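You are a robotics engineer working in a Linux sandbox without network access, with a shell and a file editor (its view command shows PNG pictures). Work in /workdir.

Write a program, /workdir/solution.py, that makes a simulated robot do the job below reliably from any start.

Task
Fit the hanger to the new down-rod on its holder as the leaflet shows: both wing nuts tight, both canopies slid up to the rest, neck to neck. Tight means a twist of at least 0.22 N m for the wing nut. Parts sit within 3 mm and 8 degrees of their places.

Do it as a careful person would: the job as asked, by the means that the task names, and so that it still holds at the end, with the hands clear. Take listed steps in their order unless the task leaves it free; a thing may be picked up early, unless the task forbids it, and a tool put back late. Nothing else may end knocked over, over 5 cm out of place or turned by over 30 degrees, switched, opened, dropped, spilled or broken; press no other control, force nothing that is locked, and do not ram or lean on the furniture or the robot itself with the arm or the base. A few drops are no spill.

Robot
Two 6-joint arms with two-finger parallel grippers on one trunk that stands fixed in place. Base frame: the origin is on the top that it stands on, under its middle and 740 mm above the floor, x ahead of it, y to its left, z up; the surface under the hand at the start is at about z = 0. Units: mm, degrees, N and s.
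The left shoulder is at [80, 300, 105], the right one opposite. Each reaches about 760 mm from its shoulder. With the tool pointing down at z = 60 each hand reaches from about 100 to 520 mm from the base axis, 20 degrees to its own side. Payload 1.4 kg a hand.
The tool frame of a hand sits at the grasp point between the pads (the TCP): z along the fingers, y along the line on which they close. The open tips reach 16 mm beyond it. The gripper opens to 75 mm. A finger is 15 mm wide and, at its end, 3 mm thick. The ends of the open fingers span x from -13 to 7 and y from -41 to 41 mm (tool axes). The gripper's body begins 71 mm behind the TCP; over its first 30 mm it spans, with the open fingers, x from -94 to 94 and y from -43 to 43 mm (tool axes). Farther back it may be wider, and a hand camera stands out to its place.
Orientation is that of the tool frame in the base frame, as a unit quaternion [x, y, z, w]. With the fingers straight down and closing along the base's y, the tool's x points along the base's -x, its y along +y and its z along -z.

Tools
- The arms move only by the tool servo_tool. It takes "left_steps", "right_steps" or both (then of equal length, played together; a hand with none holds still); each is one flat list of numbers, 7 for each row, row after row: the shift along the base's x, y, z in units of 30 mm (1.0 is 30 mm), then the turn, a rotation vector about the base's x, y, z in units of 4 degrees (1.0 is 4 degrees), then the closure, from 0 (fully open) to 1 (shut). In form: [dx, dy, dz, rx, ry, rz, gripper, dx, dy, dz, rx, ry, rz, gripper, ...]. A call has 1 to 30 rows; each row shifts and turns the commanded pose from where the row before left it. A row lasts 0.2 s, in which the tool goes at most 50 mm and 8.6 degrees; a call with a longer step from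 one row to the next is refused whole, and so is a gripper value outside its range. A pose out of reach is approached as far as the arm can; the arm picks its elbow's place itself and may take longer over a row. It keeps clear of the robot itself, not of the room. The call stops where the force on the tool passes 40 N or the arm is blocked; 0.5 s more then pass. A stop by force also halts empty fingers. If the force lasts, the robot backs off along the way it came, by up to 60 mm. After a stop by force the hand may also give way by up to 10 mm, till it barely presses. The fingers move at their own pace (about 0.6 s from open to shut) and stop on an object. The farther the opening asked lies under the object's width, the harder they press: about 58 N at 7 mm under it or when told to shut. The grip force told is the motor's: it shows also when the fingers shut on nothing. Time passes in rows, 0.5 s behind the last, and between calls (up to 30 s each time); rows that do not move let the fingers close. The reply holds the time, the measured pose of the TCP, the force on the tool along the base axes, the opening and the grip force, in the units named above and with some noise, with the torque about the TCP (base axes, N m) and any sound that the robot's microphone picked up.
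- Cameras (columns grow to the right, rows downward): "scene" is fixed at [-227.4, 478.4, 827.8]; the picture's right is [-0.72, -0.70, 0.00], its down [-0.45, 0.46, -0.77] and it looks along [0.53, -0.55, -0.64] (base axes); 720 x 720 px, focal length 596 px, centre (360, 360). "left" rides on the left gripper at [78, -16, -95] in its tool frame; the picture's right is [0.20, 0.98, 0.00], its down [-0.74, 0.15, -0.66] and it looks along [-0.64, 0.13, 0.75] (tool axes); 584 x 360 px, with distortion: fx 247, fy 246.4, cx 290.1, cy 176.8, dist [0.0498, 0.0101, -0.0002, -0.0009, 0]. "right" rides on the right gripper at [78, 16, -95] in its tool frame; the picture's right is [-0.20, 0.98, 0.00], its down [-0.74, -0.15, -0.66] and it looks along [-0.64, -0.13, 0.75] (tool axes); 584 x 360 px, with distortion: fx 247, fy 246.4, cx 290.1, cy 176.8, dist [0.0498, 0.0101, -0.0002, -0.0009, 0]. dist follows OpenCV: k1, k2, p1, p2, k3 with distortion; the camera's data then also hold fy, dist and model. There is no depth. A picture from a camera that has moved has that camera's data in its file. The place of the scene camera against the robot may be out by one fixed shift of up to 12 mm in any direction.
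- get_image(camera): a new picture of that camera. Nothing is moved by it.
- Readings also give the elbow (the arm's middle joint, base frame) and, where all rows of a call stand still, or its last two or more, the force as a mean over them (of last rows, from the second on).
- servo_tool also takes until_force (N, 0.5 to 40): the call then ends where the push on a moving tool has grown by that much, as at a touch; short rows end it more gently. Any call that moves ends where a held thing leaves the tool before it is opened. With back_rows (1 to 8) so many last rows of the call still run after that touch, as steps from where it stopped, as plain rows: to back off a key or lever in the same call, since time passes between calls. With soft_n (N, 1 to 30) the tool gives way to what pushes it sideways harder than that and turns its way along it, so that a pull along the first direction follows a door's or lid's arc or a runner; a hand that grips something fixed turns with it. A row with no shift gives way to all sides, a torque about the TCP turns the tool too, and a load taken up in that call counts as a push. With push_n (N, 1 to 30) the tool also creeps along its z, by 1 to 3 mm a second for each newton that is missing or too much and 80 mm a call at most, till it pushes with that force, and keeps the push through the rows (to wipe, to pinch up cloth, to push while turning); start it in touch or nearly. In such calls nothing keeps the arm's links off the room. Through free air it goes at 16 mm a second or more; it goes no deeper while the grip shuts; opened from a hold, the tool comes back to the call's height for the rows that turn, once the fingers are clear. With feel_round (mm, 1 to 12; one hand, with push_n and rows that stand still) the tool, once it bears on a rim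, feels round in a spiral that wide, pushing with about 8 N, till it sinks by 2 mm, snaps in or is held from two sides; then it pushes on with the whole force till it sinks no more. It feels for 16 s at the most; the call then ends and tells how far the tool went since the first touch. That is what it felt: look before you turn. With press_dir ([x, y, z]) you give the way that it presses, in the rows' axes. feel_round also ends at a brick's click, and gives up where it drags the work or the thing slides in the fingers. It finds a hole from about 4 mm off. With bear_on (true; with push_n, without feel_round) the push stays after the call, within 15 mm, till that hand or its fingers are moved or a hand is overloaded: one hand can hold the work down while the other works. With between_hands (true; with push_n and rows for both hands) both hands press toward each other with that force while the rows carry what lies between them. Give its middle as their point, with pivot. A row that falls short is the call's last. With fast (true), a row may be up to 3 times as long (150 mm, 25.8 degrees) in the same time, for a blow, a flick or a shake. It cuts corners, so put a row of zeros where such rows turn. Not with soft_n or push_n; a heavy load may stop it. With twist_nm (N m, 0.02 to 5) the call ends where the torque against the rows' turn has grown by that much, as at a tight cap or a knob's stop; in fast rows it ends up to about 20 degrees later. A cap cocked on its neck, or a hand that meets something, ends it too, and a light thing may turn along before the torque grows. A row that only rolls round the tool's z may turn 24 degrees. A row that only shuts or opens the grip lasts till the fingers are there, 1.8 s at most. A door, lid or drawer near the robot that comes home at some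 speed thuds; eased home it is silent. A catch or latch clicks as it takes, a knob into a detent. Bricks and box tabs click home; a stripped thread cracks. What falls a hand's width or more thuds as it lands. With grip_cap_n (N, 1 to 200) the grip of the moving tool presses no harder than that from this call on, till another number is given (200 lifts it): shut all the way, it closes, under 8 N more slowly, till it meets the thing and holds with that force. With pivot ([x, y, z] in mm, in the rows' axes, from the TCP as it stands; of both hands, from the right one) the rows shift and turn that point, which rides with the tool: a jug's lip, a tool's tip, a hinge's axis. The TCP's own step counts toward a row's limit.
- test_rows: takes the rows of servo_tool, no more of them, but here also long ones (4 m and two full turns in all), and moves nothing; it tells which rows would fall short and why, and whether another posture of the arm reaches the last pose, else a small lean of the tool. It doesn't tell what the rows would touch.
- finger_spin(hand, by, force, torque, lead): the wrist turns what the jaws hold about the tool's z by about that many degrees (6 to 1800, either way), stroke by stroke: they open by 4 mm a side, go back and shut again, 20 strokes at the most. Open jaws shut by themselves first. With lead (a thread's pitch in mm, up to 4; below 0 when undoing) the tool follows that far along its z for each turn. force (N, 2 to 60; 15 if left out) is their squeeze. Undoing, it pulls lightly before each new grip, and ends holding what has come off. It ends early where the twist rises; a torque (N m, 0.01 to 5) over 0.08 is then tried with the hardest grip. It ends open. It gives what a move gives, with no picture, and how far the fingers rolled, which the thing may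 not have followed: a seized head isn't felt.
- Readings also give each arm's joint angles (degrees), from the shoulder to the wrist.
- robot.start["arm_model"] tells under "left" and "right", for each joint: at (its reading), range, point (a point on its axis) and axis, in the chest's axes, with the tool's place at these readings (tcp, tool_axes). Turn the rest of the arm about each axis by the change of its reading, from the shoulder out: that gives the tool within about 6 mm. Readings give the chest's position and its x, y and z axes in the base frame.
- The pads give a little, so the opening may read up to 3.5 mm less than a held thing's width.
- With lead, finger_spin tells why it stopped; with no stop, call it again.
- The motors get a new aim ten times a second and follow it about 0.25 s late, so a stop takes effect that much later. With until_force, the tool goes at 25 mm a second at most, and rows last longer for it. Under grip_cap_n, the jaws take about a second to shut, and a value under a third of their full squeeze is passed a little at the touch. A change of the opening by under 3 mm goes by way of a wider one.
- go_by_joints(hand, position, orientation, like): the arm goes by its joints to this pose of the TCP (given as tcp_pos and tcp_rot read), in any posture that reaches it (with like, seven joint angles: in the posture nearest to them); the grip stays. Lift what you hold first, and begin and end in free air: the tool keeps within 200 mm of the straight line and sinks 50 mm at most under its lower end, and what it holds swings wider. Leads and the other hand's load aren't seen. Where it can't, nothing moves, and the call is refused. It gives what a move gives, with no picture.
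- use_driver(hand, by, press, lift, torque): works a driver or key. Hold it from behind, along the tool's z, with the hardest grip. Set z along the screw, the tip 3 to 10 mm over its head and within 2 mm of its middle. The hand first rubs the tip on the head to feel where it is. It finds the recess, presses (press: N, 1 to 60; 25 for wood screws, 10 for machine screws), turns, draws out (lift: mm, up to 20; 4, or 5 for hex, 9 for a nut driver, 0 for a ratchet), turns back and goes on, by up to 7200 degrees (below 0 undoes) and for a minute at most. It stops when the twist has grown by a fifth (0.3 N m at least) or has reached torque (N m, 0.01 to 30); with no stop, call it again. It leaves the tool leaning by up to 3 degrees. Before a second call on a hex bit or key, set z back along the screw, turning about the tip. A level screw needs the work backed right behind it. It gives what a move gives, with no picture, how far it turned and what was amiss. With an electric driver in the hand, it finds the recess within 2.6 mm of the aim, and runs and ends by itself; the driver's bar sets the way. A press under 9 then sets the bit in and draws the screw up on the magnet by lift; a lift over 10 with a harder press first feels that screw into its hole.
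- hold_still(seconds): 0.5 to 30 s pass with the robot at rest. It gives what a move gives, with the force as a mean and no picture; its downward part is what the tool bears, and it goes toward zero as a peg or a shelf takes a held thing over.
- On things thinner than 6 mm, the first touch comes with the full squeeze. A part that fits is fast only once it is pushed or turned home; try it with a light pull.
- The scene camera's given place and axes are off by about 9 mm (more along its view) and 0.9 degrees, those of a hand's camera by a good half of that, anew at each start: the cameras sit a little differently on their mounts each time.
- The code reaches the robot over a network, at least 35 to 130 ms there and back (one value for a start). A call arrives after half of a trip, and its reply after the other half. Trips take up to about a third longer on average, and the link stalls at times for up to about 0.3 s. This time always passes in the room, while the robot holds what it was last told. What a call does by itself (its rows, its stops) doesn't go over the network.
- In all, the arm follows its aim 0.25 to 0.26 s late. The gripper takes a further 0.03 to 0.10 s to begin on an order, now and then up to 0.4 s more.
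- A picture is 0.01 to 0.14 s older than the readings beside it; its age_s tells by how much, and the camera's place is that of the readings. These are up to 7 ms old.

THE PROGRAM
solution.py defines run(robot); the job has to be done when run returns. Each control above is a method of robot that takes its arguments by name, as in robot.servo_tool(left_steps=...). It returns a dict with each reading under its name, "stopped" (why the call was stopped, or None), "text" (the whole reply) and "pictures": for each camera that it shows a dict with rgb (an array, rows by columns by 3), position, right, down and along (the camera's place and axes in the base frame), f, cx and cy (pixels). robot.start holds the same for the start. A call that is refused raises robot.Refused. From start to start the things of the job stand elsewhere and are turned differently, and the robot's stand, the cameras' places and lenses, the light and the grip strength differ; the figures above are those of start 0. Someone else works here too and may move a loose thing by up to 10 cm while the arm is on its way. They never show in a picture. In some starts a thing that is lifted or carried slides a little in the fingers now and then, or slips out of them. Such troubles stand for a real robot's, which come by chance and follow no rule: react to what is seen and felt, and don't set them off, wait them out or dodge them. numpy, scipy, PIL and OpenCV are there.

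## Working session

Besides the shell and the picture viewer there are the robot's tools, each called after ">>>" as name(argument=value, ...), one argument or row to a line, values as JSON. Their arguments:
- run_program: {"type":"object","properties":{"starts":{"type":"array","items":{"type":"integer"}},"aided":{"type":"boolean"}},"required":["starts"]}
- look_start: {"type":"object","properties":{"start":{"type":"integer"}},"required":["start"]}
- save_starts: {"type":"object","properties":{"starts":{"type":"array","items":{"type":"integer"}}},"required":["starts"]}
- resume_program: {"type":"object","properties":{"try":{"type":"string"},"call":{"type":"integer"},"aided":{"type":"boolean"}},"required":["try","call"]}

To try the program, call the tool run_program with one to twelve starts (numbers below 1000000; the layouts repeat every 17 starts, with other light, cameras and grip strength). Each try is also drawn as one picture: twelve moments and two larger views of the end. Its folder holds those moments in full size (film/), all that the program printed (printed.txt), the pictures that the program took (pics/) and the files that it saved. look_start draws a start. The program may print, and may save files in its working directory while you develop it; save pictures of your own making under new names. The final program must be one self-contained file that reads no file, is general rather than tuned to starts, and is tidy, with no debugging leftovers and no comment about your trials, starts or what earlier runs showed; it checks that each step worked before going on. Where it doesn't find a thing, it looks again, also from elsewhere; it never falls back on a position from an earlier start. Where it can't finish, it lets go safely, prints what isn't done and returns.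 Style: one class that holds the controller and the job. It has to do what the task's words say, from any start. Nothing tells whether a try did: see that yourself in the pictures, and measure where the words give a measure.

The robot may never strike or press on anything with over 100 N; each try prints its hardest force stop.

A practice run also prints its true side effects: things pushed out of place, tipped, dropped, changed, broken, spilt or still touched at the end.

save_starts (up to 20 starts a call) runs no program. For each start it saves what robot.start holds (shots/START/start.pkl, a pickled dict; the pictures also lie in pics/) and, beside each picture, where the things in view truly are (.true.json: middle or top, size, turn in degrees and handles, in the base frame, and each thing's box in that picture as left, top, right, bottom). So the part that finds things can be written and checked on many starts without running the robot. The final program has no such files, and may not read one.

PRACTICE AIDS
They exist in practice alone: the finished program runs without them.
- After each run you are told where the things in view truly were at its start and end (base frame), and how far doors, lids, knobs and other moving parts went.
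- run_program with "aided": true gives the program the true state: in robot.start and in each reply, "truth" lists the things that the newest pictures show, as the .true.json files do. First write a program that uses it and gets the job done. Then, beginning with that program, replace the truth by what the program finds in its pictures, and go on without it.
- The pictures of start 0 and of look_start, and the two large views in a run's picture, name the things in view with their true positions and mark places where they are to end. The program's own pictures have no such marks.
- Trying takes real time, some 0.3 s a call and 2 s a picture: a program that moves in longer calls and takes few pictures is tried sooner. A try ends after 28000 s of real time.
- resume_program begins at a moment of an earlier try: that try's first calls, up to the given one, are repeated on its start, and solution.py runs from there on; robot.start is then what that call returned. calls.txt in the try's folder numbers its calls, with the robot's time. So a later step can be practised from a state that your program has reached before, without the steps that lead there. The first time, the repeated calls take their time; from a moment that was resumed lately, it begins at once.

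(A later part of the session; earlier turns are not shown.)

```bash
cd /workdir && sed -n 880,1210p src/e_job.py
```

```text
            self.hover(arm, self.tool_for(plan, -4.5))
            self.check_load(arm)
            for push in pushes:
                self.glide(arm, self.tool_for(plan, push), speed=2.0, still=2)
                depth, off = self.progress(plan, push)
                self.say("push", push, "depth", depth, "off", off)  #dev
                if depth < push - 1.9:
                    break
            else:
                self.check_load(arm)
                depth, off = self.progress(plan, push)
                self.say("try", attempt, "depth", depth, "off", off)  #dev
                if depth > enough and off < 3.2:
                    return
            self.hover(arm, self.tool_for(plan, -13), speed=4)
            if attempt % 5 == 4 and not self.fitted[2] and any(self.bolts):
                self.check_bolts(arm)
        raise Trouble(f"the {thing.kind.name} does not go onto its place")

    def check_bolts(self, arm):
        """Look from higher up whether the bolts, which nothing holds yet, still stand in their pockets."""
        tool = self.tool(arm)
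        self.hover(arm, shifted(tool, 20 * Z))
        view = self.check_load(arm)
        for bolt in filter(None, self.bolts):
            found = locate([view], BOLT, bolt.frame, widened(BOLT_PLAY, 2 * VIEW_NOISE), self.scenery([bolt]))
            if found.total > 15 and found.share < 0.25:
                raise Missing(bolt)
        self.hover(arm, tool)

    def slide_home(self, plan, depth):
        """Carry the load on from this depth in stages, easing back and trying anew where it sticks, and let go of it."""
        arm, thing, target, way, jams = plan.arm, plan.thing, plan.target, plan.target.way, 0
        end = target.entry + (2.5 if way is Y else 1)
        while depth < end:
            depth = min(depth + (8 if way is Y else 5), end)
            self.glide(arm, self.tool_for(plan, depth), speed=2.5, still=1)
            reached, off = self.progress(plan, depth)
            self.say("down", depth, reached, off)  #dev
            if reached < min(depth, target.entry) - 2.8 or off > 3.5 + 2 * (way is Y):
                if reached > target.entry - 5 and way is not Y:
                    break
                jams += 1
                if jams > len(PECKS):
                    raise Trouble(f"the {thing.kind.name} jams")
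                depth, plan.aside = min(reached, depth) - 2.5, np.zeros(3)
                self.glide(arm, self.tool_for(plan, depth), still=3)
                self.peck(plan, jams - 1, self.check_load(arm))
                plan.aside *= 0.7
        self.refine_grip(arm, self.look(arm))
        self.say("home", target.entry, *self.progress(plan, depth))  #dev
        home = self.lined_up(plan.goal, target, target.entry)
        if way is Y:
            thing.hanging, home = True, shifted(home, -Z)
        return self.let_go(arm, home, spread_of(0.6, 0.6, 0.4, 1, 1, 1.5) if way is not Y else spread_of(1, 1.5, 0.6, 4, 1, 2),
                           arm.width + thing.kind.slack)

    def push_canopy(self, thing, target):
        """Take a canopy that hangs on the rod anew and slide it home."""
        left = (target.frames[0] - thing.frame)[1, 3]
        start, plans = shifted(target.frames[0], -left * Y), []
        for arm in self.arms.values():
            solids = self.obstacles(arm, [thing], planning=True)
            way = target_of(target.frames, way=Y, approach=left / 2, care=0, any_way_round=False)
            plans.append(self.plan(arm, thing, self.holds_for(arm, thing, start, solids), way, solids))
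        plan = cheapest(plans)
        if plan is None:
            raise Trouble("the canopy cannot be reached on the rod")
        plan.target, thing.frame = target, unspun(CANOPY, thing.frame, start)
        self.say("PLAN push", plan.arm.name, plan.cost, plan.width, left)  #dev
        if self.grasp(plan):
            self.slide_home(plan, target.entry - left)

    # ---- the wing nuts ----

    def stroke(self, arm, axis, start, angle, **options):
        """Turn the hand clockwise about the upright axis, from the tool pose start, following the thread."""
        angles = np.linspace(0, angle, int(abs(angle) / 7.8) + 2)[1:]
        tools = [shifted(turned(start, turn(Z, -part), axis), -LEAD * part / 360 * Z) for part in angles]
        return self.follow(arm, joints_for(self.root(arm), np.array(tools)), **options)

    def start_nut(self, plan):
        """Set the nut on its bolt's end and give it a first turn under a light push."""
        arm, nut = plan.arm, plan.thing
        self.engage(plan, (3,), 1.25)
        plan.axis = apply(self.bolts[plan.target.bolts[0]].frame, 21 * Z)
        plan.last_yaw, plan.frictions = heading(plan.goal[:3, 0]) - plan.target.sweep, [0.1]
        start, plan.hold = self.tool_for(plan, 3), inverse(arm.load.grip)
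        self.stroke(arm, plan.axis, start, plan.target.sweep, still=1, twist_nm=0.3)
        self.refine_grip(arm, self.look(arm))
        arm.load, nut.plan = None, plan
        nut.frame = pose((*plan.axis[:2], min(nut.frame[2, 3], BOLT_TOP + 7.5)), turn(Z, heading(nut.frame[:3, 0])))

    def nut_grip(self, plan, angle):
        """The tool pose at the nut's present height, that far before the end of the hand's stroke."""
        return pose((*plan.axis[:2], plan.thing.frame[2, 3]), turn(Z, plan.last_yaw + angle)) @ plan.hold

    def tighten(self, plan, snug=False):
        """Turn the nut by quarter turns, held in turn by its hub and its wings' ends, till the twist is reached."""
        arm, nut, least, unseen = plan.arm, plan.thing, min(plan.target.sweep - 90, 45), 0

        def room():
            return least + (heading(nut.frame[:3, 0]) - plan.last_yaw - least) % 90

        def now():
            return wrap(heading((self.tool(arm) @ inverse(plan.hold))[:3, 0]) - plan.last_yaw - 60) + 60

        def twist():
            return self.reply[arm.name + "_torque"][2] - np.median(plan.frictions)

        for count in range(70):
            self.set_jaws(arm, 50)
            if self.stroke(arm, plan.axis, self.nut_grip(plan, now()), now() - room() - 2, still=2):
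                self.trim(arm)
            nut.spread = spread_of(0.4, 0.4, 0.4, 1, 1, 8)
            self.watch(nut)
            unseen = 0 if self.refine(arm, nut, self.look(arm), leeways=(0.0, 1.0), least=0.4) else unseen + 1
            angle, height = room(), nut.frame[2, 3]
            self.say("nut", count, unseen, nut.frame[:3, 3], angle)  #dev
            if abs(angle - now()) > 4:
                self.glide(arm, self.nut_grip(plan, angle))
            self.shut(arm, NUT.force)
            if arm.width < 10 and unseen:
                raise Missing(nut)
            start = shifted(self.nut_grip(plan, angle), -Z * (height > NUT_HEIGHT + 6.5) * min(1 + count / 5, 3))
            if not snug and self.stroke(arm, plan.axis, start, angle, twist_nm=0.22):
                plan.frictions.append(self.reply[arm.name + "_torque"][2])
            firm = 0
            for _ in range(45):
                if firm == 2 or now() < 4:
                    break
                self.stroke(arm, plan.axis, self.nut_grip(plan, now()), 4, still=2)
                firm = firm + 1 if twist() > TIGHT else 0
                self.say("twist", now(), twist(), arm.width)  #dev
            nut.frame = shifted(turned(nut.frame, turn(Z, now() - angle)), -LEAD * (angle - now()) / 360 * Z)
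            snug = twist() > 0.13
            if firm == 2:
                self.set_jaws(arm, 50)
                self.watch(None)
                self.hover(arm, shifted(self.tool(arm), 35 * Z), speed=8)
                if height > NUT_HEIGHT + 2.5:
                    raise Trouble("the wing nut binds on its thread")
                return
        raise Trouble("the wing nut does not come tight")

    def retighten(self, nut):
        plan, arm = nut.plan, nut.plan.arm
        self.park(self.other(arm))
        arm.closure = 1 - 50 / OPEN
        self.travel(arm, shifted(self.nut_grip(plan, 60), 35 * Z))
        self.look(arm)
        self.glide(arm, self.nut_grip(plan, 60))
        self.tighten(plan, snug=nut.frame[2, 3] < NUT_HEIGHT + 1)

    def pick_up(self, plan):
        """Grasp the plan's part and lift it, right off the bolts if it is stuck on them; False where a new plan is needed."""
        arm, thing = plan.arm, plan.thing
        self.say("PLAN", thing.kind.name, arm.name, plan.cost, plan.target.entry, plan.awkward, plan.width, plan.lead, plan.goal[:3, 3], plan.target.sweep)  #dev
        if not self.grasp(plan):
            return False
        if plan.awkward:
            self.hover(arm, backed(self.tool(arm), 40, plan.lead), speed=4)
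            self.refine_grip(arm, self.look(arm))
        else:
            self.lift_clear(arm, 25)
            self.check_load(arm)
        return True

    def lift_clear(self, arm, least):
        """Raise the load by this much, and above the bolts' ends if it is around or beside them."""
        corners = apply(self.tool(arm) @ arm.load.grip, arm.load.thing.kind.corners)
        near = np.linalg.norm(corners[:, None, :2] - [[0, 0], [0, -PITCH]], axis=2).min() < 15
        self.hover(arm, shifted(self.tool(arm), max(least, near * (BOLT_TOP + 15 - corners[:, 2].min())) * Z))

    def move_aside(self, things, targets):
        plan = self.choose(things, targets, straight=False)
        if plan is None:
            raise Trouble(f"the {things[0].kind.name} cannot be moved out of the way")
        if self.pick_up(plan):
            self.put_down(plan)

    def advance(self, number):
        """Do the next thing that this step of the leaflet needs; the part, once it is fitted."""
        kind, targets = STEPS[number].kind, STEPS[number].targets
        loose = [thing for thing in self.things if not self.is_fitted(thing)]
        own = [thing for thing in loose if thing.kind is kind]
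        for thing in own:
            if thing.plan:
                self.retighten(thing)
                return thing
            if thing.hanging:
                if (targets[0].frames[0] - thing.frame)[1, 3] < 1.5:
                    return thing
                return self.push_canopy(thing, targets[0])
        in_the_way = [thing for thing in loose if thing.kind is CANOPY and (kind is ROD or kind is CANOPY and len(own) > 1)
                      and distances(ROD_ROOM, thing.frame[None, :3, 3]).min() < 42]
        if in_the_way:
            return self.move_aside(in_the_way, STEPS[-2].targets)
        plan = self.choose(own, targets)
        if plan is None:
            raise Trouble(f"no {kind.name} can be taken to its place")
        if not self.pick_up(plan):
            return None
        if not plan.target.entry:
            return self.put_down(plan)
        if kind is NUT:
            self.start_nut(plan)
            self.tighten(plan)
            return plan.thing
        try:
            self.engage(plan, (2.5, 5.5), 3.3)
            view = self.slide_home(plan, 5.5)
        except Trouble:
            if plan.arm.load and kind is CANOPY:
                self.glide(plan.arm, self.tool_for(plan, -plan.target.approach), speed=4)
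            raise
        if kind is not CANOPY and plan.thing.frame[2, 3] < plan.goal[2, 3] + 2.5:
            self.fitted[number] = plan.thing
            self.measure_carriers(plan.arm, view, -Z)
            return plan.thing

    # ---- the job ----

    def lose(self, thing):
        """Forget where a part is."""
        self.watch(None)
        self.things = [other for other in self.things if other is not thing]
        self.fitted = [None if other is thing else other for other in self.fitted]
        self.last_seen, self.searching = thing.frame[:3, 3], True

    def lay_aside(self, arm):
        """Put the load down wherever there is room for it, lying flat if the hand can."""
        thing = arm.load.thing
        self.lift_clear(arm, 5)
        none = Record(holds=[])
        grasp = Record(holds=inverse(arm.load.grip)[None], widths=np.array([arm.width]), leads=Z[None], costs=np.zeros(1))
        solids = self.obstacles(arm)
        frames = [pose(spot, turn(Z, yaw)) @ thing.kind.rests[thing.kind is CANOPY]
                  for spot in self.free_spots(thing)[:3] for yaw in range(0, 360, 30)]
        plan = (self.plan(arm, thing, grasp, on_mat(frames), solids)
                or self.rescue_plan(thing, {arm.name: grasp, self.other(arm).name: none}, {arm.name: solids}))
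        if plan is None:
            raise Trouble(f"there is no room to put the {thing.kind.name} down")
        self.put_down(plan)

    def free_hand(self, arm):
        """Bring the hand into free air and empty it."""
        if arm.load:
            self.set_jaws(arm, 0)
            view = self.look(arm)
            thin = arm.load.width < 4
            if self.refine_grip(arm, view) and (thin or arm.width > 0.8) or not thin and arm.width > 1.5:
                arm.load.width = arm.width
                return self.lay_aside(arm)
            self.lose(arm.load.thing)
            arm.load = None
        if clearance(self.root(arm), self.posture(arm), self.balls(arm), self.obstacles(arm))[0] < 12:
            if arm.width > 1:
                self.set_jaws(arm, max(arm.width + 4 * (arm.closure == 1), OPEN * (1 - arm.closure)))
            self.hover(arm, backed(self.tool(arm), 30))

    def look_over_holder(self, number):
        """After a part was lost near the holder: see whether it fell into its place, and whether the bolts still stand."""
        step = STEPS[number]
        goal = step.targets[0].frames[0]
        views = self.close_views(goal[:3, 3])
        for bolt in filter(None, self.bolts) if not self.fitted[2] else ():
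            found = locate(views, BOLT, bolt.frame, widened(BOLT_PLAY, 2 * VIEW_NOISE), self.scenery([bolt]), 1)
            if found.total > 15 and found.share < 0.25:
                self.lose(bolt)
        if self.lacking(step.kind) and views and all(self.fitted[:number]):
            frames, spread = [goal], spread_of(0.8, 0.8, 0.6, 0.5, 0.5, 1)
            if step.kind is BOLT:
                frames = [find_flats(views, goal, self.scenery(), 1)]
            if step.kind is CANOPY:
                frames = [shifted(goal, -left * Y - Z) for left in np.arange(0, goal[1, 3] - ROD_END + 20, 16)]
                spread = spread_of(1, 6, 1, 4, 1, 3)
            found = max((locate(views, step.kind, frame, spread, self.scenery(), 1) for frame in frames),
                        key=lambda found: found.share)
            self.say("landed?", found.share, found.total, found.frame[:3, 3])  #dev
            if found.share > 0.5 * step.kind.contrast ** 0.5 and step.kind is not NUT:
                self.things.append(thing_of(step.kind, found.frame, widened(found.spread, 3 * VIEW_NOISE)))
                self.things[-1].hanging = step.kind is CANOPY
                self.fitted[number] = None if step.kind is CANOPY else self.things[-1]

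    def work(self):
        """Take the leaflet's steps in their order, setting right whatever goes wrong on the way."""
        tries = np.zeros(len(STEPS), int)
        while not all(self.fitted):
            number = [thing is None for thing in self.fitted].index(True)
            tries[number] += 1
            if tries[number] > 14:
                raise Trouble(f"{STEPS[number].name} could not be fitted")
            try:
                self.checkpoint(STEPS[number].name)  #dev
                for arm in self.arms.values():
                    if arm.load or self.upset:
                        self.free_hand(arm)
                self.upset = False
                if self.last_seen is not None and distances(WORKROOM, self.last_seen[None])[0, 0] < 10 < self.last_seen[2] - 25:
                    self.look_over_holder(number)
                    if self.fitted[number] or not all(self.fitted[:number]):
                        self.find_parts()
                        continue
                self.find_parts()
                thing = self.advance(number)
                if thing and thing.kind is NUT and number == 10:
                    self.retighten(self.fitted[9])
                self.fitted[number] = thing
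            except Trouble as trouble:
                self.say("TROUBLE", type(trouble).__name__, trouble.args[0].kind.name if isinstance(trouble, Missing) else trouble)  #dev
                self.troubles += 1  #dev
                if self.troubles > self.patience: raise  #dev
                self.upset = True
                if isinstance(trouble, Missing):
                    self.lose(trouble.args[0])

    def get_ready(self):
        """Learn where the robot, its cameras and the parts are."""
        share = self.find_stand()
        self.calibrate()
        if share < 0.55:
            for arm in self.arms.values():
                self.park(arm)
            self.find_stand()
        views = []
        for arm in list(self.arms.values())[::-1]:
            self.park(self.other(arm))
            views += self.anchor(arm)
        self.find_parts(views)
```

```bash
cd /workdir && cat src/b_models.py
```

```text
# --------------------------------------------------------------------------
# Solids (boxes and upright cylinders) for clearance checks
# --------------------------------------------------------------------------


def block(x0, x1, y0, y1, z0, z1, frame=np.eye(4), is_round=False):
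    """One row: middle, axes, half sizes and whether it is round about its z."""
    low, high = np.array([x0, y0, z0], float), np.array([x1, y1, z1], float)
    return np.r_[apply(frame, (low + high) / 2), frame[:3, :3].T.ravel(), np.abs(high - low) / 2, is_round][None]


def drum(radius, low, high, frame=np.eye(4)):
    return block(-radius, radius, -radius, radius, low, high, frame, True)


def moved(solids, frame):
    axes = solids[:, 3:12].reshape(-1, 3, 3) @ frame[:3, :3].T
    return np.c_[apply(frame, solids[:, :3]), axes.reshape(-1, 9), solids[:, 12:]]


def distances(solids, points):
    """Signed distances (solids, points)."""
    axes = solids[:, 3:12].reshape(-1, 3, 3).astype(np.float32)
    local = np.abs(axes @ points.T.astype(np.float32) - axes @ solids[:, :3, None].astype(np.float32))
    is_round = solids[:, 15] > 0
    local[is_round, 0] = np.hypot(local[is_round, 0], local[is_round, 1])
    local[is_round, 1] = -1e3
    local -= solids[:, 12:15, None].astype(np.float32)
    return np.sqrt((np.maximum(local, 0) ** 2).sum(1)) + np.minimum(local.max(1), 0)


def screened(solids, eyes, points):
    """Whether any solid, taken as a box, stands between each eye and each point: (eyes, points)."""
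    hidden = np.zeros((len(eyes), len(points)), bool)
    for solid in solids.astype(np.float32):
        start, end = (((places - solid[:3]) @ solid[3:12].reshape(3, 3).T).astype(np.float32) for places in (eyes, points))
        pace = 1 / (end - start[:, None] + 1e-4)
        first, second = ((side * solid[12:15] - start[:, None]) * pace for side in (-1, 1))
        enter, leave = np.minimum(first, second).max(2), np.maximum(first, second).min(2)
        hidden |= (enter < leave) & (enter < 1) & (leave > 0)
    return hidden


def beads(start, end, radius, count):
    return np.c_[np.linspace(start, end, count), np.full(count, radius)]


# --------------------------------------------------------------------------
# The gripper, in the tool's frame
# --------------------------------------------------------------------------

TIP = 16.0
OPEN = 75.0
# Sections of a finger: z, front x, back x, inner and outer face from the jaw's plane.
FINGER = np.array([[-56, 6.2, -86.0, 4.3, 24.0], [-44, 5.8, -63.0, 3.2, 20.9], [-32, 5.8, -47.9, 1.9, 15.9],
                   [-20, 5.7, -36.5, 1.1, 10.8], [-8, 5.4, -25.2, 0.0, 6.8], [4, 5.55, -15.9, 0.0, 4.7],
                   [12, 5.4, -9.1, 0.0, 3.4], [TIP, 5.1, -4.6, 0.0, 2.8]])
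BODY_BALLS = np.concatenate([
    beads([-84, -36, -78], [-4, -36, -78], 16, 4), beads([-84, 36, -78], [-4, 36, -78], 16, 4),
    beads([-84, 0, -78], [-4, 0, -78], 16, 4), beads([-44, 0, -105], [-44, 0, -175], 36, 3),
    [[-80, 0, -105, 22]], beads([0, 0, -135], [55, 0, -115], 15, 3)])
LINK_BALLS = ((1, beads([0, 0, 170], [0, 0, 264], 48, 3)), (2, beads([-60, 0, 40], [-60, 0, 245], 42, 5)),
              (3, beads([-40, 0, 10], [0, 0, 74], 42, 3)))


def finger_mesh(width):
    fingers = []
    for side in (-1, 1):
        rings = []
        for z, front, back, inner, outer in FINGER:
            low, high = sorted((side * (width / 2 + inner), side * (width / 2 + outer)))
            rings.append(ring([[back, low], [front, low], [front, high], [back, high]], z))
        fingers.append(loft(rings + [rings[-1] * 0 + rings[-1].mean(0)], HAND))
    return joined(*fingers)


def gripper_mask(view, tool, width):
    """Where the gripper covers its own camera's picture."""
    mask = np.zeros(view.rgb.shape[:2], np.uint8)
    roots = [box(-60, 8, *sorted((side * width / 2, side * (width / 2 + 27))), -68, -47) for side in (-1, 1)]
    for quad in project(view, apply(tool, joined(finger_mesh(width), *roots).quads)):
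        cv2.fillConvexPoly(mask, np.round(quad.clip(-2000, 2000) * 8).astype(np.int32), 1, shift=3)
    mask[int(project(view, apply(tool, [[-5, -40, -60], [-5, 40, -60]]))[:, 1].min()) - 12:] = 1
    return cv2.dilate(mask, cv2.getStructuringElement(cv2.MORPH_ELLIPSE, (5, 5)))


def finger_balls():
    """Balls (x, y from the jaw's plane, z, radius) over one finger."""
    balls = []
    for z in (TIP, 13, 10, 6, 2, -3, -9, -16, -24, -33, -44, -56, -64):
        front, back, inner, outer = (np.interp(z, FINGER[:, 0], column) for column in FINGER.T[1:])
        count = int((front - back) / (4 + (TIP - z) / 5)) + 2
        balls += [beads([back, y, z], [front, y, z], max(0, -z - 3) / 16, count) for y in (inner, outer)]
    return np.concatenate(balls)


FINGER_BALLS = finger_balls()


def gripper_balls(hand, width):
    finger = FINGER_BALLS + [0, width / 2, 0, 0]
    camera = [[85, -18 if hand == "left" else 18, -103, 20]]
    return np.concatenate([finger, finger * [1, -1, 1, 1], BODY_BALLS, camera])


# --------------------------------------------------------------------------
# The bench, in a frame on the table under the holder's outer pocket
# --------------------------------------------------------------------------

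PITCH = 64.0
HOLDER_TOP = 40.0
POCKET_DEPTH = 5.5
REST_END = -221.0


def plate_with_hole(x, y0, y1, low, high, hole, floor, material):
    """A block of half width x with an upright hole down to the floor; the hole's outline starts towards +x."""
    middle, count = hole.mean(0), len(hole)
    corners = np.array([[x, middle[1]], [x, y1], [-x, y1], [-x, middle[1]], [-x, y0], [x, y0], [x, middle[1]]])
    marks = np.round(np.array([0, 0.14, 0.36, 0.5, 0.64, 0.86, 1]) * count)
    rim = np.stack([np.interp(np.arange(count), marks, column) for column in corners.T], 1)
    rings = [ring(hole, low), ring(rim, low), ring(rim, high), ring(hole, high), ring(hole, floor)]
    return loft(rings + [ring(rim, low) if floor == low else ring(hole * 0 + middle, floor)], material)


def bench_models():
    """The mesh and the solids of the holder, the tray, the racks and the peg board."""
    boxes = [(-26, 26, -207, -92, 0, 8), (-26, 26, REST_END, -207, 0, 43), (-174.8, 70, 86.1, 236.1, 0, 8),
             (-143, -127, -214, 46, 0, 3), (-168.3, -152.5, -505, -315, 0, 3), (65, 78, -632, -448, 0, 77.5)]
    meshes = [plate_with_hole(26, low, high, 0, HOLDER_TOP, circle(9, 6) + [0, y], HOLDER_TOP - 0.1, WOOD)
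              for y, low, high in ((0, -32, 26), (-PITCH, -92, -32))]
    meshes[0].materials[-6:] = OTHER
    solids = [block(-26, 26, -92, 26, 0, HOLDER_TOP)]
    for side in (-1, 1):
        boxes += [(*sorted((side * 10.5, side * 20)), REST_END, -207, 43, 54),
                  (-166.8, -133, 157.1 + side * 38, 165.1 + side * 38, 8, 16),
                  (-179.3, -141.5, -418 + side * 95.4, -402 + side * 95.4, 0, 8)]
        boxes += [(x, x + 7.6, -418 + side * 95.4, -402 + side * 95.4, 8, 16) for x in (-179.3, -149.1)]
        boxes += [(-151, -119, -88 + side * y, -80 + side * y, 0, 12) for y in (48, 92)]
        cup, peg = pose((39.5, 161.1 + side * 38, 0)), pose((65, -540 + side * 54, 52), turn(Y, -81))
        meshes += [placed(tube(12, 8.8, 8, 11.5, WOOD, 16), cup),
                   placed(lathe([(8.5, 0), (8.5, 56), (0, 56)], WOOD, 16), peg)]
        solids += [drum(12, 0, 11.5, cup), drum(9, 0, 57, peg)]
    solids += [block(*sizes) for sizes in boxes]
    return joined(*meshes, *[box(*sizes) for sizes in boxes]), np.concatenate(solids)


BENCH_MESH, WOODEN_SOLIDS = bench_models()
# The leaflet on its stand, the wall with its window, and the test board with its lamp, motor and leads.
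ROOM_SOLIDS = np.concatenate([
    block(-4, 25, -215, 215, 0, 305, pose((66, -157, 76), turn(Y, 21))), block(120, 275, -340, 26, 76, 200),
    block(55, 275, -380, 66, 58, 80), block(66, 275, -365, -325, 0, 60), block(66, 275, 11, 51, 0, 60),
    block(270, 400, -1200, 1200, 0, 900), block(198, 275, -1200, 330, 142, 182), block(240, 275, -1200, 330, 180, 900),
    block(5, 242, 379, 1200, 0, 13), drum(25, 0, 114, pose((31, 404, 0))), drum(101, 0, 74, pose((152, 478, 0))),
    block(60, 175, 455, 600, 0, 175), block(5, 80, 430, 1200, 0, 90), block(60, 275, 590, 1200, 0, 400),
    block(-255, -35, 320, 1200, 0, 14)])
BENCH_SOLIDS = np.r_[WOODEN_SOLIDS, ROOM_SOLIDS]
ROBOT_SOLIDS = np.concatenate([drum(55, 0, 60), block(-120, 35, -35, 35, 0, 1000)]
                              + [drum(60, 0, 150, pose((60, y, 0))) for y in (-300, 300)]
                              + [block(20, 100, y - 102, y + 102, 0, 5) for y in (-300, 300)])


# --------------------------------------------------------------------------
# The parts, each in a frame at its middle with z along its bore or shank
# --------------------------------------------------------------------------


def bolt_mesh():
    return joined(lathe([(0, -21), (7.45, -21), (7.45, -16.1), (0, -16.1)], STEEL, 6),
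                  lathe([(3.85, -16.1), (3.85, 20.1), (3.1, 20.9), (0, 20.9)], STEEL, 14))


def strap_mesh():
    halves = [plate_with_hole(12.9, *sorted((0, side * 47)), -1.3, 1.3, circle(4.55, 16) + [0, side * PITCH / 2],
                              -1.3, STEEL) for side in (-1, 1)]
    return placed(joined(*halves), pose(rotation=turn(Z, 90)))


def reel_mesh():
    return lathe([(6.9, -8.6), (20.1, -8.6), (20.1, -7.6), (15.6, -2), (15.6, 2), (20.1, 7.6), (20.1, 8.6),
                  (6.9, 8.6), (6.9, -8.6), (20.1, -8.6)], RUBBER, 28)


def nut_mesh():
    edge = np.array([[7.3, -7.8], [18.4, 0.1], [19.3, 5.7], [17.2, 8.8], [12.1, 8.2], [5.9, -0.7]])
    middle = edge * 0 + edge.mean(0)
    wing = loft([ring(middle, -1.8), ring(edge, -1.8), ring(edge, 1.8), ring(middle, 1.8)], BRASS)
    return joined(tube(7.55, 4.3, -8.7, -0.4, BRASS, 18),
                  *[placed(wing, pose(rotation=turn(Z, angle) @ turn(X, 90))) for angle in (0, 180)])


def rod_mesh():
    radius, meshes = 9.35, []
    for x in (-ROD_HOLE, ROD_HOLE):
        flat = circle(4.25, 14)
        rim = np.c_[flat + [x, 0], np.sqrt(radius ** 2 - flat[:, 1] ** 2) + 0.05]
        hole = loft([rim, rim * 0 + [x, 0, radius + 0.3]], OTHER)
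        hole.edges = np.stack([rim, np.roll(rim, -1, 0)], 1)
        out, inward = unit(hole.edges.mean(1) * [0, 1, 1]), unit([x, 0, radius] - hole.edges.mean(1))
        hole.sides = np.stack([unit(out + 0.35 * inward), unit(out - 0.35 * inward)], 1)
        meshes += [hole, placed(hole, pose(rotation=turn(X, 180)))]
    return joined(placed(tube(radius, 8.4, -150.2, 150.2, BROWN), pose(rotation=turn(Y, 90))), *meshes)


DOME = [(13.5, -10.3), (18.5, -8.8), (26.8, -2.3), (32, 2.7), (36.3, 8.7), (38.7, 14.7), (40, 20.7)]
CANOPY_PROFILE = np.array([(10.4, -26), (13.5, -26), *DOME, (40, 25.6), (38.4, 25.6),
                           *[(radius - 1.8, z + 1) for radius, z in DOME[:1:-1]], (10.4, -6.3), (10.4, -26), (13.5, -26)])
TILTS = np.arange(-37.5, 60.1, 7.5)


def pad_point(tilt, depth):
    """The point of the pad that lies depth above the finger's lowest point, with the camera tilted down by tilt."""
    aside, _, down = turn(Y, -tilt)
    corners = np.array([[FINGER[-1, 1], 0, TIP], [FINGER[-1, 2], 0, TIP]])
    low, high = corners[np.argsort(-corners @ down)]
    share = min(0.5, 0.45 * depth / max((low - high) @ down, 1e-6))
    return ((low + share * (high - low)) @ aside) * aside + (low @ down - depth) * down


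def pinching(point, closing, down, tilt, depth):
    """The tool pose that comes along down, tilted about the closing direction, and reaches depth past the point."""
    return pose(point, np.c_[np.cross(closing, down), closing, down] @ turn(Y, -tilt)) @ pose(-pad_point(tilt, depth))


def canopy_holds():
    """Tool poses in the canopy's frame that pinch its rim or its neck and keep clear of the rest, with their widths."""
    wall = cKDTree(np.concatenate([np.linspace(a, b, 12) for a, b in zip(CANOPY_PROFILE, CANOPY_PROFILE[1:])]))
    holds = []
    for side in (-1, 1):
        for tilt in TILTS:
            rim = pinching((39.2, -side * np.interp(tilt, (0, 60), (-2, 5)), 20), side * X, -Z, tilt, 4.5)
            neck = pinching((0, 0, -21), side * Y, -X, tilt, 7)
            for tool, width, opening, least in ((rim, 3.0, 15, 2.5), (neck, 27.0, 30.5, 1.6)):
                balls = gripper_balls("left", opening)
                x, y, z = apply(tool, balls[:, :3]).T
                if (wall.query(np.c_[np.hypot(x, y), z])[0] - balls[:, 3]).min() > least:
                    holds += [(pose(rotation=turn(Z, angle)) @ tool, width) for angle in range(0, 360, 15)]
    return holds


def pinches_round(heights, width, depths, count=24):
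    """Pinches (point, closing direction, width, depth of the fingertips under the point) across a round part."""
    return [[0, 0, z, *direction, 0, width, depth] for z in heights for direction in circle(1, count) for depth in depths]


def kind_of(name, mass, mesh, solids, balls, pinches, turns, flips, rests, spare=(), holds=(), slack=9, force=200,
            contrast=1.0):
    """turns and flips give the part's symmetry; rests are its tilts about x and y when it lies on a flat top.

    Spare pinches serve only to fetch it out of an awkward place.
    """
    rotations = [turn(Z, angle) @ turn(X, flip) for angle in np.arange(turns) * 360 / turns for flip in (0, 180)[:1 + flips]]
    corners = np.unique(mesh.quads.reshape(-1, 3).round(2), axis=0)
    rests = [turn([*tilt, 0]) for tilt in rests]
    return Record(name=name, mass=mass, mesh=mesh, solids=np.concatenate(solids), balls=np.array(balls, float),
                  corners=corners, pinches=np.reshape(pinches, (-1, 8)), all_pinches=np.array([*pinches, *spare], float),
                  holds=list(holds), slack=slack, force=force, contrast=contrast, turns=turns, flips=flips,
                  radius=np.linalg.norm(corners, axis=1).max(),
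                  symmetries=np.array([pose(rotation=rotation) for rotation in rotations]),
                  rests=[pose((0, 0, -(corners @ rest[2]).min()), rest) for rest in rests])


def thing_of(kind, frame, spread):
    """A part as it is known to lie, with what has been done to it."""
    return Record(kind=kind, frame=frame, spread=spread, moves=0, replans=0, hanging=False, plan=None)


def unspun(kind, frame, like):
    """The frame of a round part, turned about its bore to be as near as can be to the other frame."""
    if kind.turns <= 6:
        return frame
    return pose(frame[:3, 3], turn_onto(like[:3, 2], frame[:3, 2]) @ like[:3, :3])


def nearest_rest(kind, frame):
    """How a part that is let go at this frame is likely to come to lie on the mat."""
    rests = np.concatenate([rest @ kind.symmetries for rest in kind.rests])
    rest = rests[(rests[:, 2, :3] @ frame[2, :3]).argmax()]
    return pose((*frame[:2, 3], rest[2, 3]), turn_onto(frame[:3, :3] @ rest[2, :3], Z) @ frame[:3, :3])


ROD_HOLE = 135.2
ALONG_X = pose(rotation=turn(Y, 90))
BOLT = kind_of("bolt", 0.02, bolt_mesh(), [drum(7.5, -21, -16), drum(4, -16, 21)], beads(-14 * Z, 14 * Z, 8, 3),
               pinches_round((2, 10), 7.8, (3.5, 9)), 6, False, [(0, 0), (94.2, 0)],
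               spare=pinches_round((-8, 17), 7.8, (3.5,)))
STRAP = kind_of("strap", 0.05, strap_mesh(), [block(-47, 47, -13, 13, -1.5, 1.5)],
                np.r_[beads([-45, -11, 0], [45, -11, 0], 3, 9), beads([-45, 11, 0], [45, 11, 0], 3, 9)],
                [[x, 0, 0, 0, side, 0, 26, 1.4] for x in (-14, -7, 0, 7, 14) for side in (-1, 1)], 2, True, [(0, 0)],
                spare=[[x, 0, 0, 0, side, 0, 26, 1.4] for x in (-35, -28, -21, 21, 28, 35) for side in (-1, 1)])
BUSH = kind_of("bush", 0.01, tube(6.4, 4.45, -9.1, 9.1, BRASS, 18), [drum(6.5, -9.3, 9.3)], beads(-4 * Z, 4 * Z, 8, 2),
               pinches_round((0,), 13, (2, 5)), 24, True, [(0, 0), (90, 0)],
               spare=pinches_round((-5, 5), 13, (2,)) + 6 * [[0, 0, 0, 0, 0, side, 18.4, 2] for side in (-1, 1)])
ROD = kind_of("rod", 0.125, rod_mesh(), [drum(9.5, -150, 150, ALONG_X)], beads(-145 * X, 145 * X, 10.5, 22),
              [[x, 0, 0, 0, *direction, 19, 6] for x in (-75, -55, -35, 35, 55, 75) for direction in circle(1, 24)],
              2, True, [(0, 0)], spare=[[0, 0, 0, 0, *direction, 19, 6] for direction in circle(1, 24)])
REEL = kind_of("reel", 0.02, reel_mesh(), [drum(20, -9, 9)], np.c_[ring(circle(12, 8), 0), np.full(8, 11)],
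               pinches_round((0,), 40, (8,)), 24, True, [(0, 0), (90, 0)], contrast=0.55,
               spare=pinches_round((-5, 5), 40, (3,))
               + [[*place, 0, 0, 0, side, 17.2, 3] for place in circle(13, 8) for side in (-1, 1)])
WASHER = kind_of("washer", 0.005, tube(11.95, 4.45, -0.8, 0.8, STEEL), [drum(12, -1, 1)],
                 np.c_[ring(circle(10, 8), 0), np.full(8, 2.5)], pinches_round((0,), 24, (0.9,)), 24, True, [(0, 0)],
                 force=12)
NUT = kind_of("wing nut", 0.015, nut_mesh(), [drum(7.5, -9, -0.5), block(-19.5, 19.5, -2, 2, -4, 9)],
              [[0, 0, -3, 8], [-13, 0, 3, 7], [13, 0, 3, 7]],
              [[0, 0, -4.5, 0, side, 0, 15, 3] for side in (-1, 1)]
              + [[0, 0, -4.5, side, 0, 0, 38.6, 3] for side in (-1, 1)], 2, False, [(0, 0), (123, 0), (90, 0)],
              spare=[[x, 0, 3.5, 0, side, 0, 3.6, 3] for x in (-14, 14) for side in (-1, 1)]
              + [[0, 0, 4, side, 0, 0, 38.6, 3] for side in (-1, 1)])
CANOPY = kind_of("canopy", 0.1, lathe(CANOPY_PROFILE, BROWN, 30),
                 [drum(13.5, -26, -10), drum(24, -10, -4), drum(32, -4, 3), drum(40, 3, 26)],
                 np.r_[np.c_[ring(circle(25, 10), 12), np.full(10, 17)], [[0, 0, -14, 17]]],
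                 [], 24, False, [(0, 0), (56.7, 0), (180, 0)], holds=canopy_holds(), slack=12,
                 spare=pinches_round((-22, -17), 27, (3,))
                 + [[*39.2 * out, 23.5, *side * out, 0, 3, 3] for out in circle(1, 36) for side in (-1, 1)])
KINDS = (CANOPY, ROD, STRAP, REEL, WASHER, BOLT, NUT, BUSH)


# --------------------------------------------------------------------------
# The leaflet's steps
# --------------------------------------------------------------------------

LEAD = 1.25
BOLT_TOP = 76.5
ROD_HEIGHT = 52.5
ROD_END = -PITCH - ROD_HOLE - 150.2
NUT_HEIGHT = 76.0


def target_of(frames, entry=0.0, marks=((0, 0, 0),), bolts=(), way=-Z, approach=18.0, sweep=0, care=1.0,
              any_way_round=True):
    """Where a part goes: it meets its place entry before home, going along way; marks are the mouths of its bores."""
    return Record(frames=frames, entry=entry, marks=np.array(marks, float), bolts=bolts, way=way, approach=approach,
                  sweep=sweep, care=care, any_way_round=any_way_round)


def on_mat(frames, any_way_round=True):
    return target_of(frames, care=0, any_way_round=any_way_round)


def in_pocket(bolt):
    floor = HOLDER_TOP - POCKET_DEPTH
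    return target_of([pose((0, -PITCH * bolt, floor + 21))], POCKET_DEPTH, [(0, -PITCH * bolt, floor)])


def over_bolts(bolts, bottom, height, aside=0.0):
    marks = np.array([(0, -PITCH * bolt, bottom) for bolt in bolts])
    return target_of([pose(marks.mean(0) + (0, aside, height / 2), turn(Z, 90))], BOLT_TOP - bottom, marks, bolts)


def on_thread(bolt, sweep):
    frames = [pose((0, -PITCH * bolt, NUT_HEIGHT), turn(Z, yaw)) for yaw in range(0, 180, 15)]
    bottom = NUT_HEIGHT - 8.7
    return target_of(frames, BOLT_TOP - bottom, [(0, -PITCH * bolt, bottom)], (bolt,), sweep=sweep, care=0.3)


def on_rod(rim_first, home=True):
    """A canopy's place on the rod: home, or only so far on that it hangs safely."""
    middle = (REST_END - 25.6 - 52 * (not rim_first)) if home else ROD_END + (38 if rim_first else 8)
    mouth = middle + (-6.3 if rim_first else 26)
    frame = pose((0, middle, ROD_HEIGHT), turn(X, -90 if rim_first else 90))
    return target_of([frame], mouth - ROD_END, [(0, mouth, ROD_HEIGHT)], way=Y, approach=45 if rim_first else 18, care=0.5)


STEPS = [Record(name=name, kind=kind, targets=targets) for name, kind, targets in (
    ("the outer bolt", BOLT, [in_pocket(0)]),
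    ("the inner bolt", BOLT, [in_pocket(1)]),
    ("the lower strap", STRAP, [over_bolts((0, 1), HOLDER_TOP, 3)]),
    ("the bush", BUSH, [over_bolts((0,), 43, 18.6)]),
    ("the rod", ROD, [over_bolts((1,), 43, 19, -ROD_HOLE)]),
    ("the reel", REEL, [over_bolts((0,), 43, 18)]),
    ("the upper strap", STRAP, [over_bolts((0, 1), 62, 3)]),
    ("the outer washer", WASHER, [over_bolts((0,), 65.3, 2)]),
    ("the inner washer", WASHER, [over_bolts((1,), 65.3, 2)]),
    ("the inner wing nut", NUT, [on_thread(1, sweep) for sweep in (150, 120, 105)]),
    ("the outer wing nut", NUT, [on_thread(0, sweep) for sweep in (150, 120, 105)]),
    ("the first canopy", CANOPY, [on_rod(True), on_rod(True, home=False)]),
    ("the second canopy", CANOPY, [on_rod(False), on_rod(False, home=False)]))]
```

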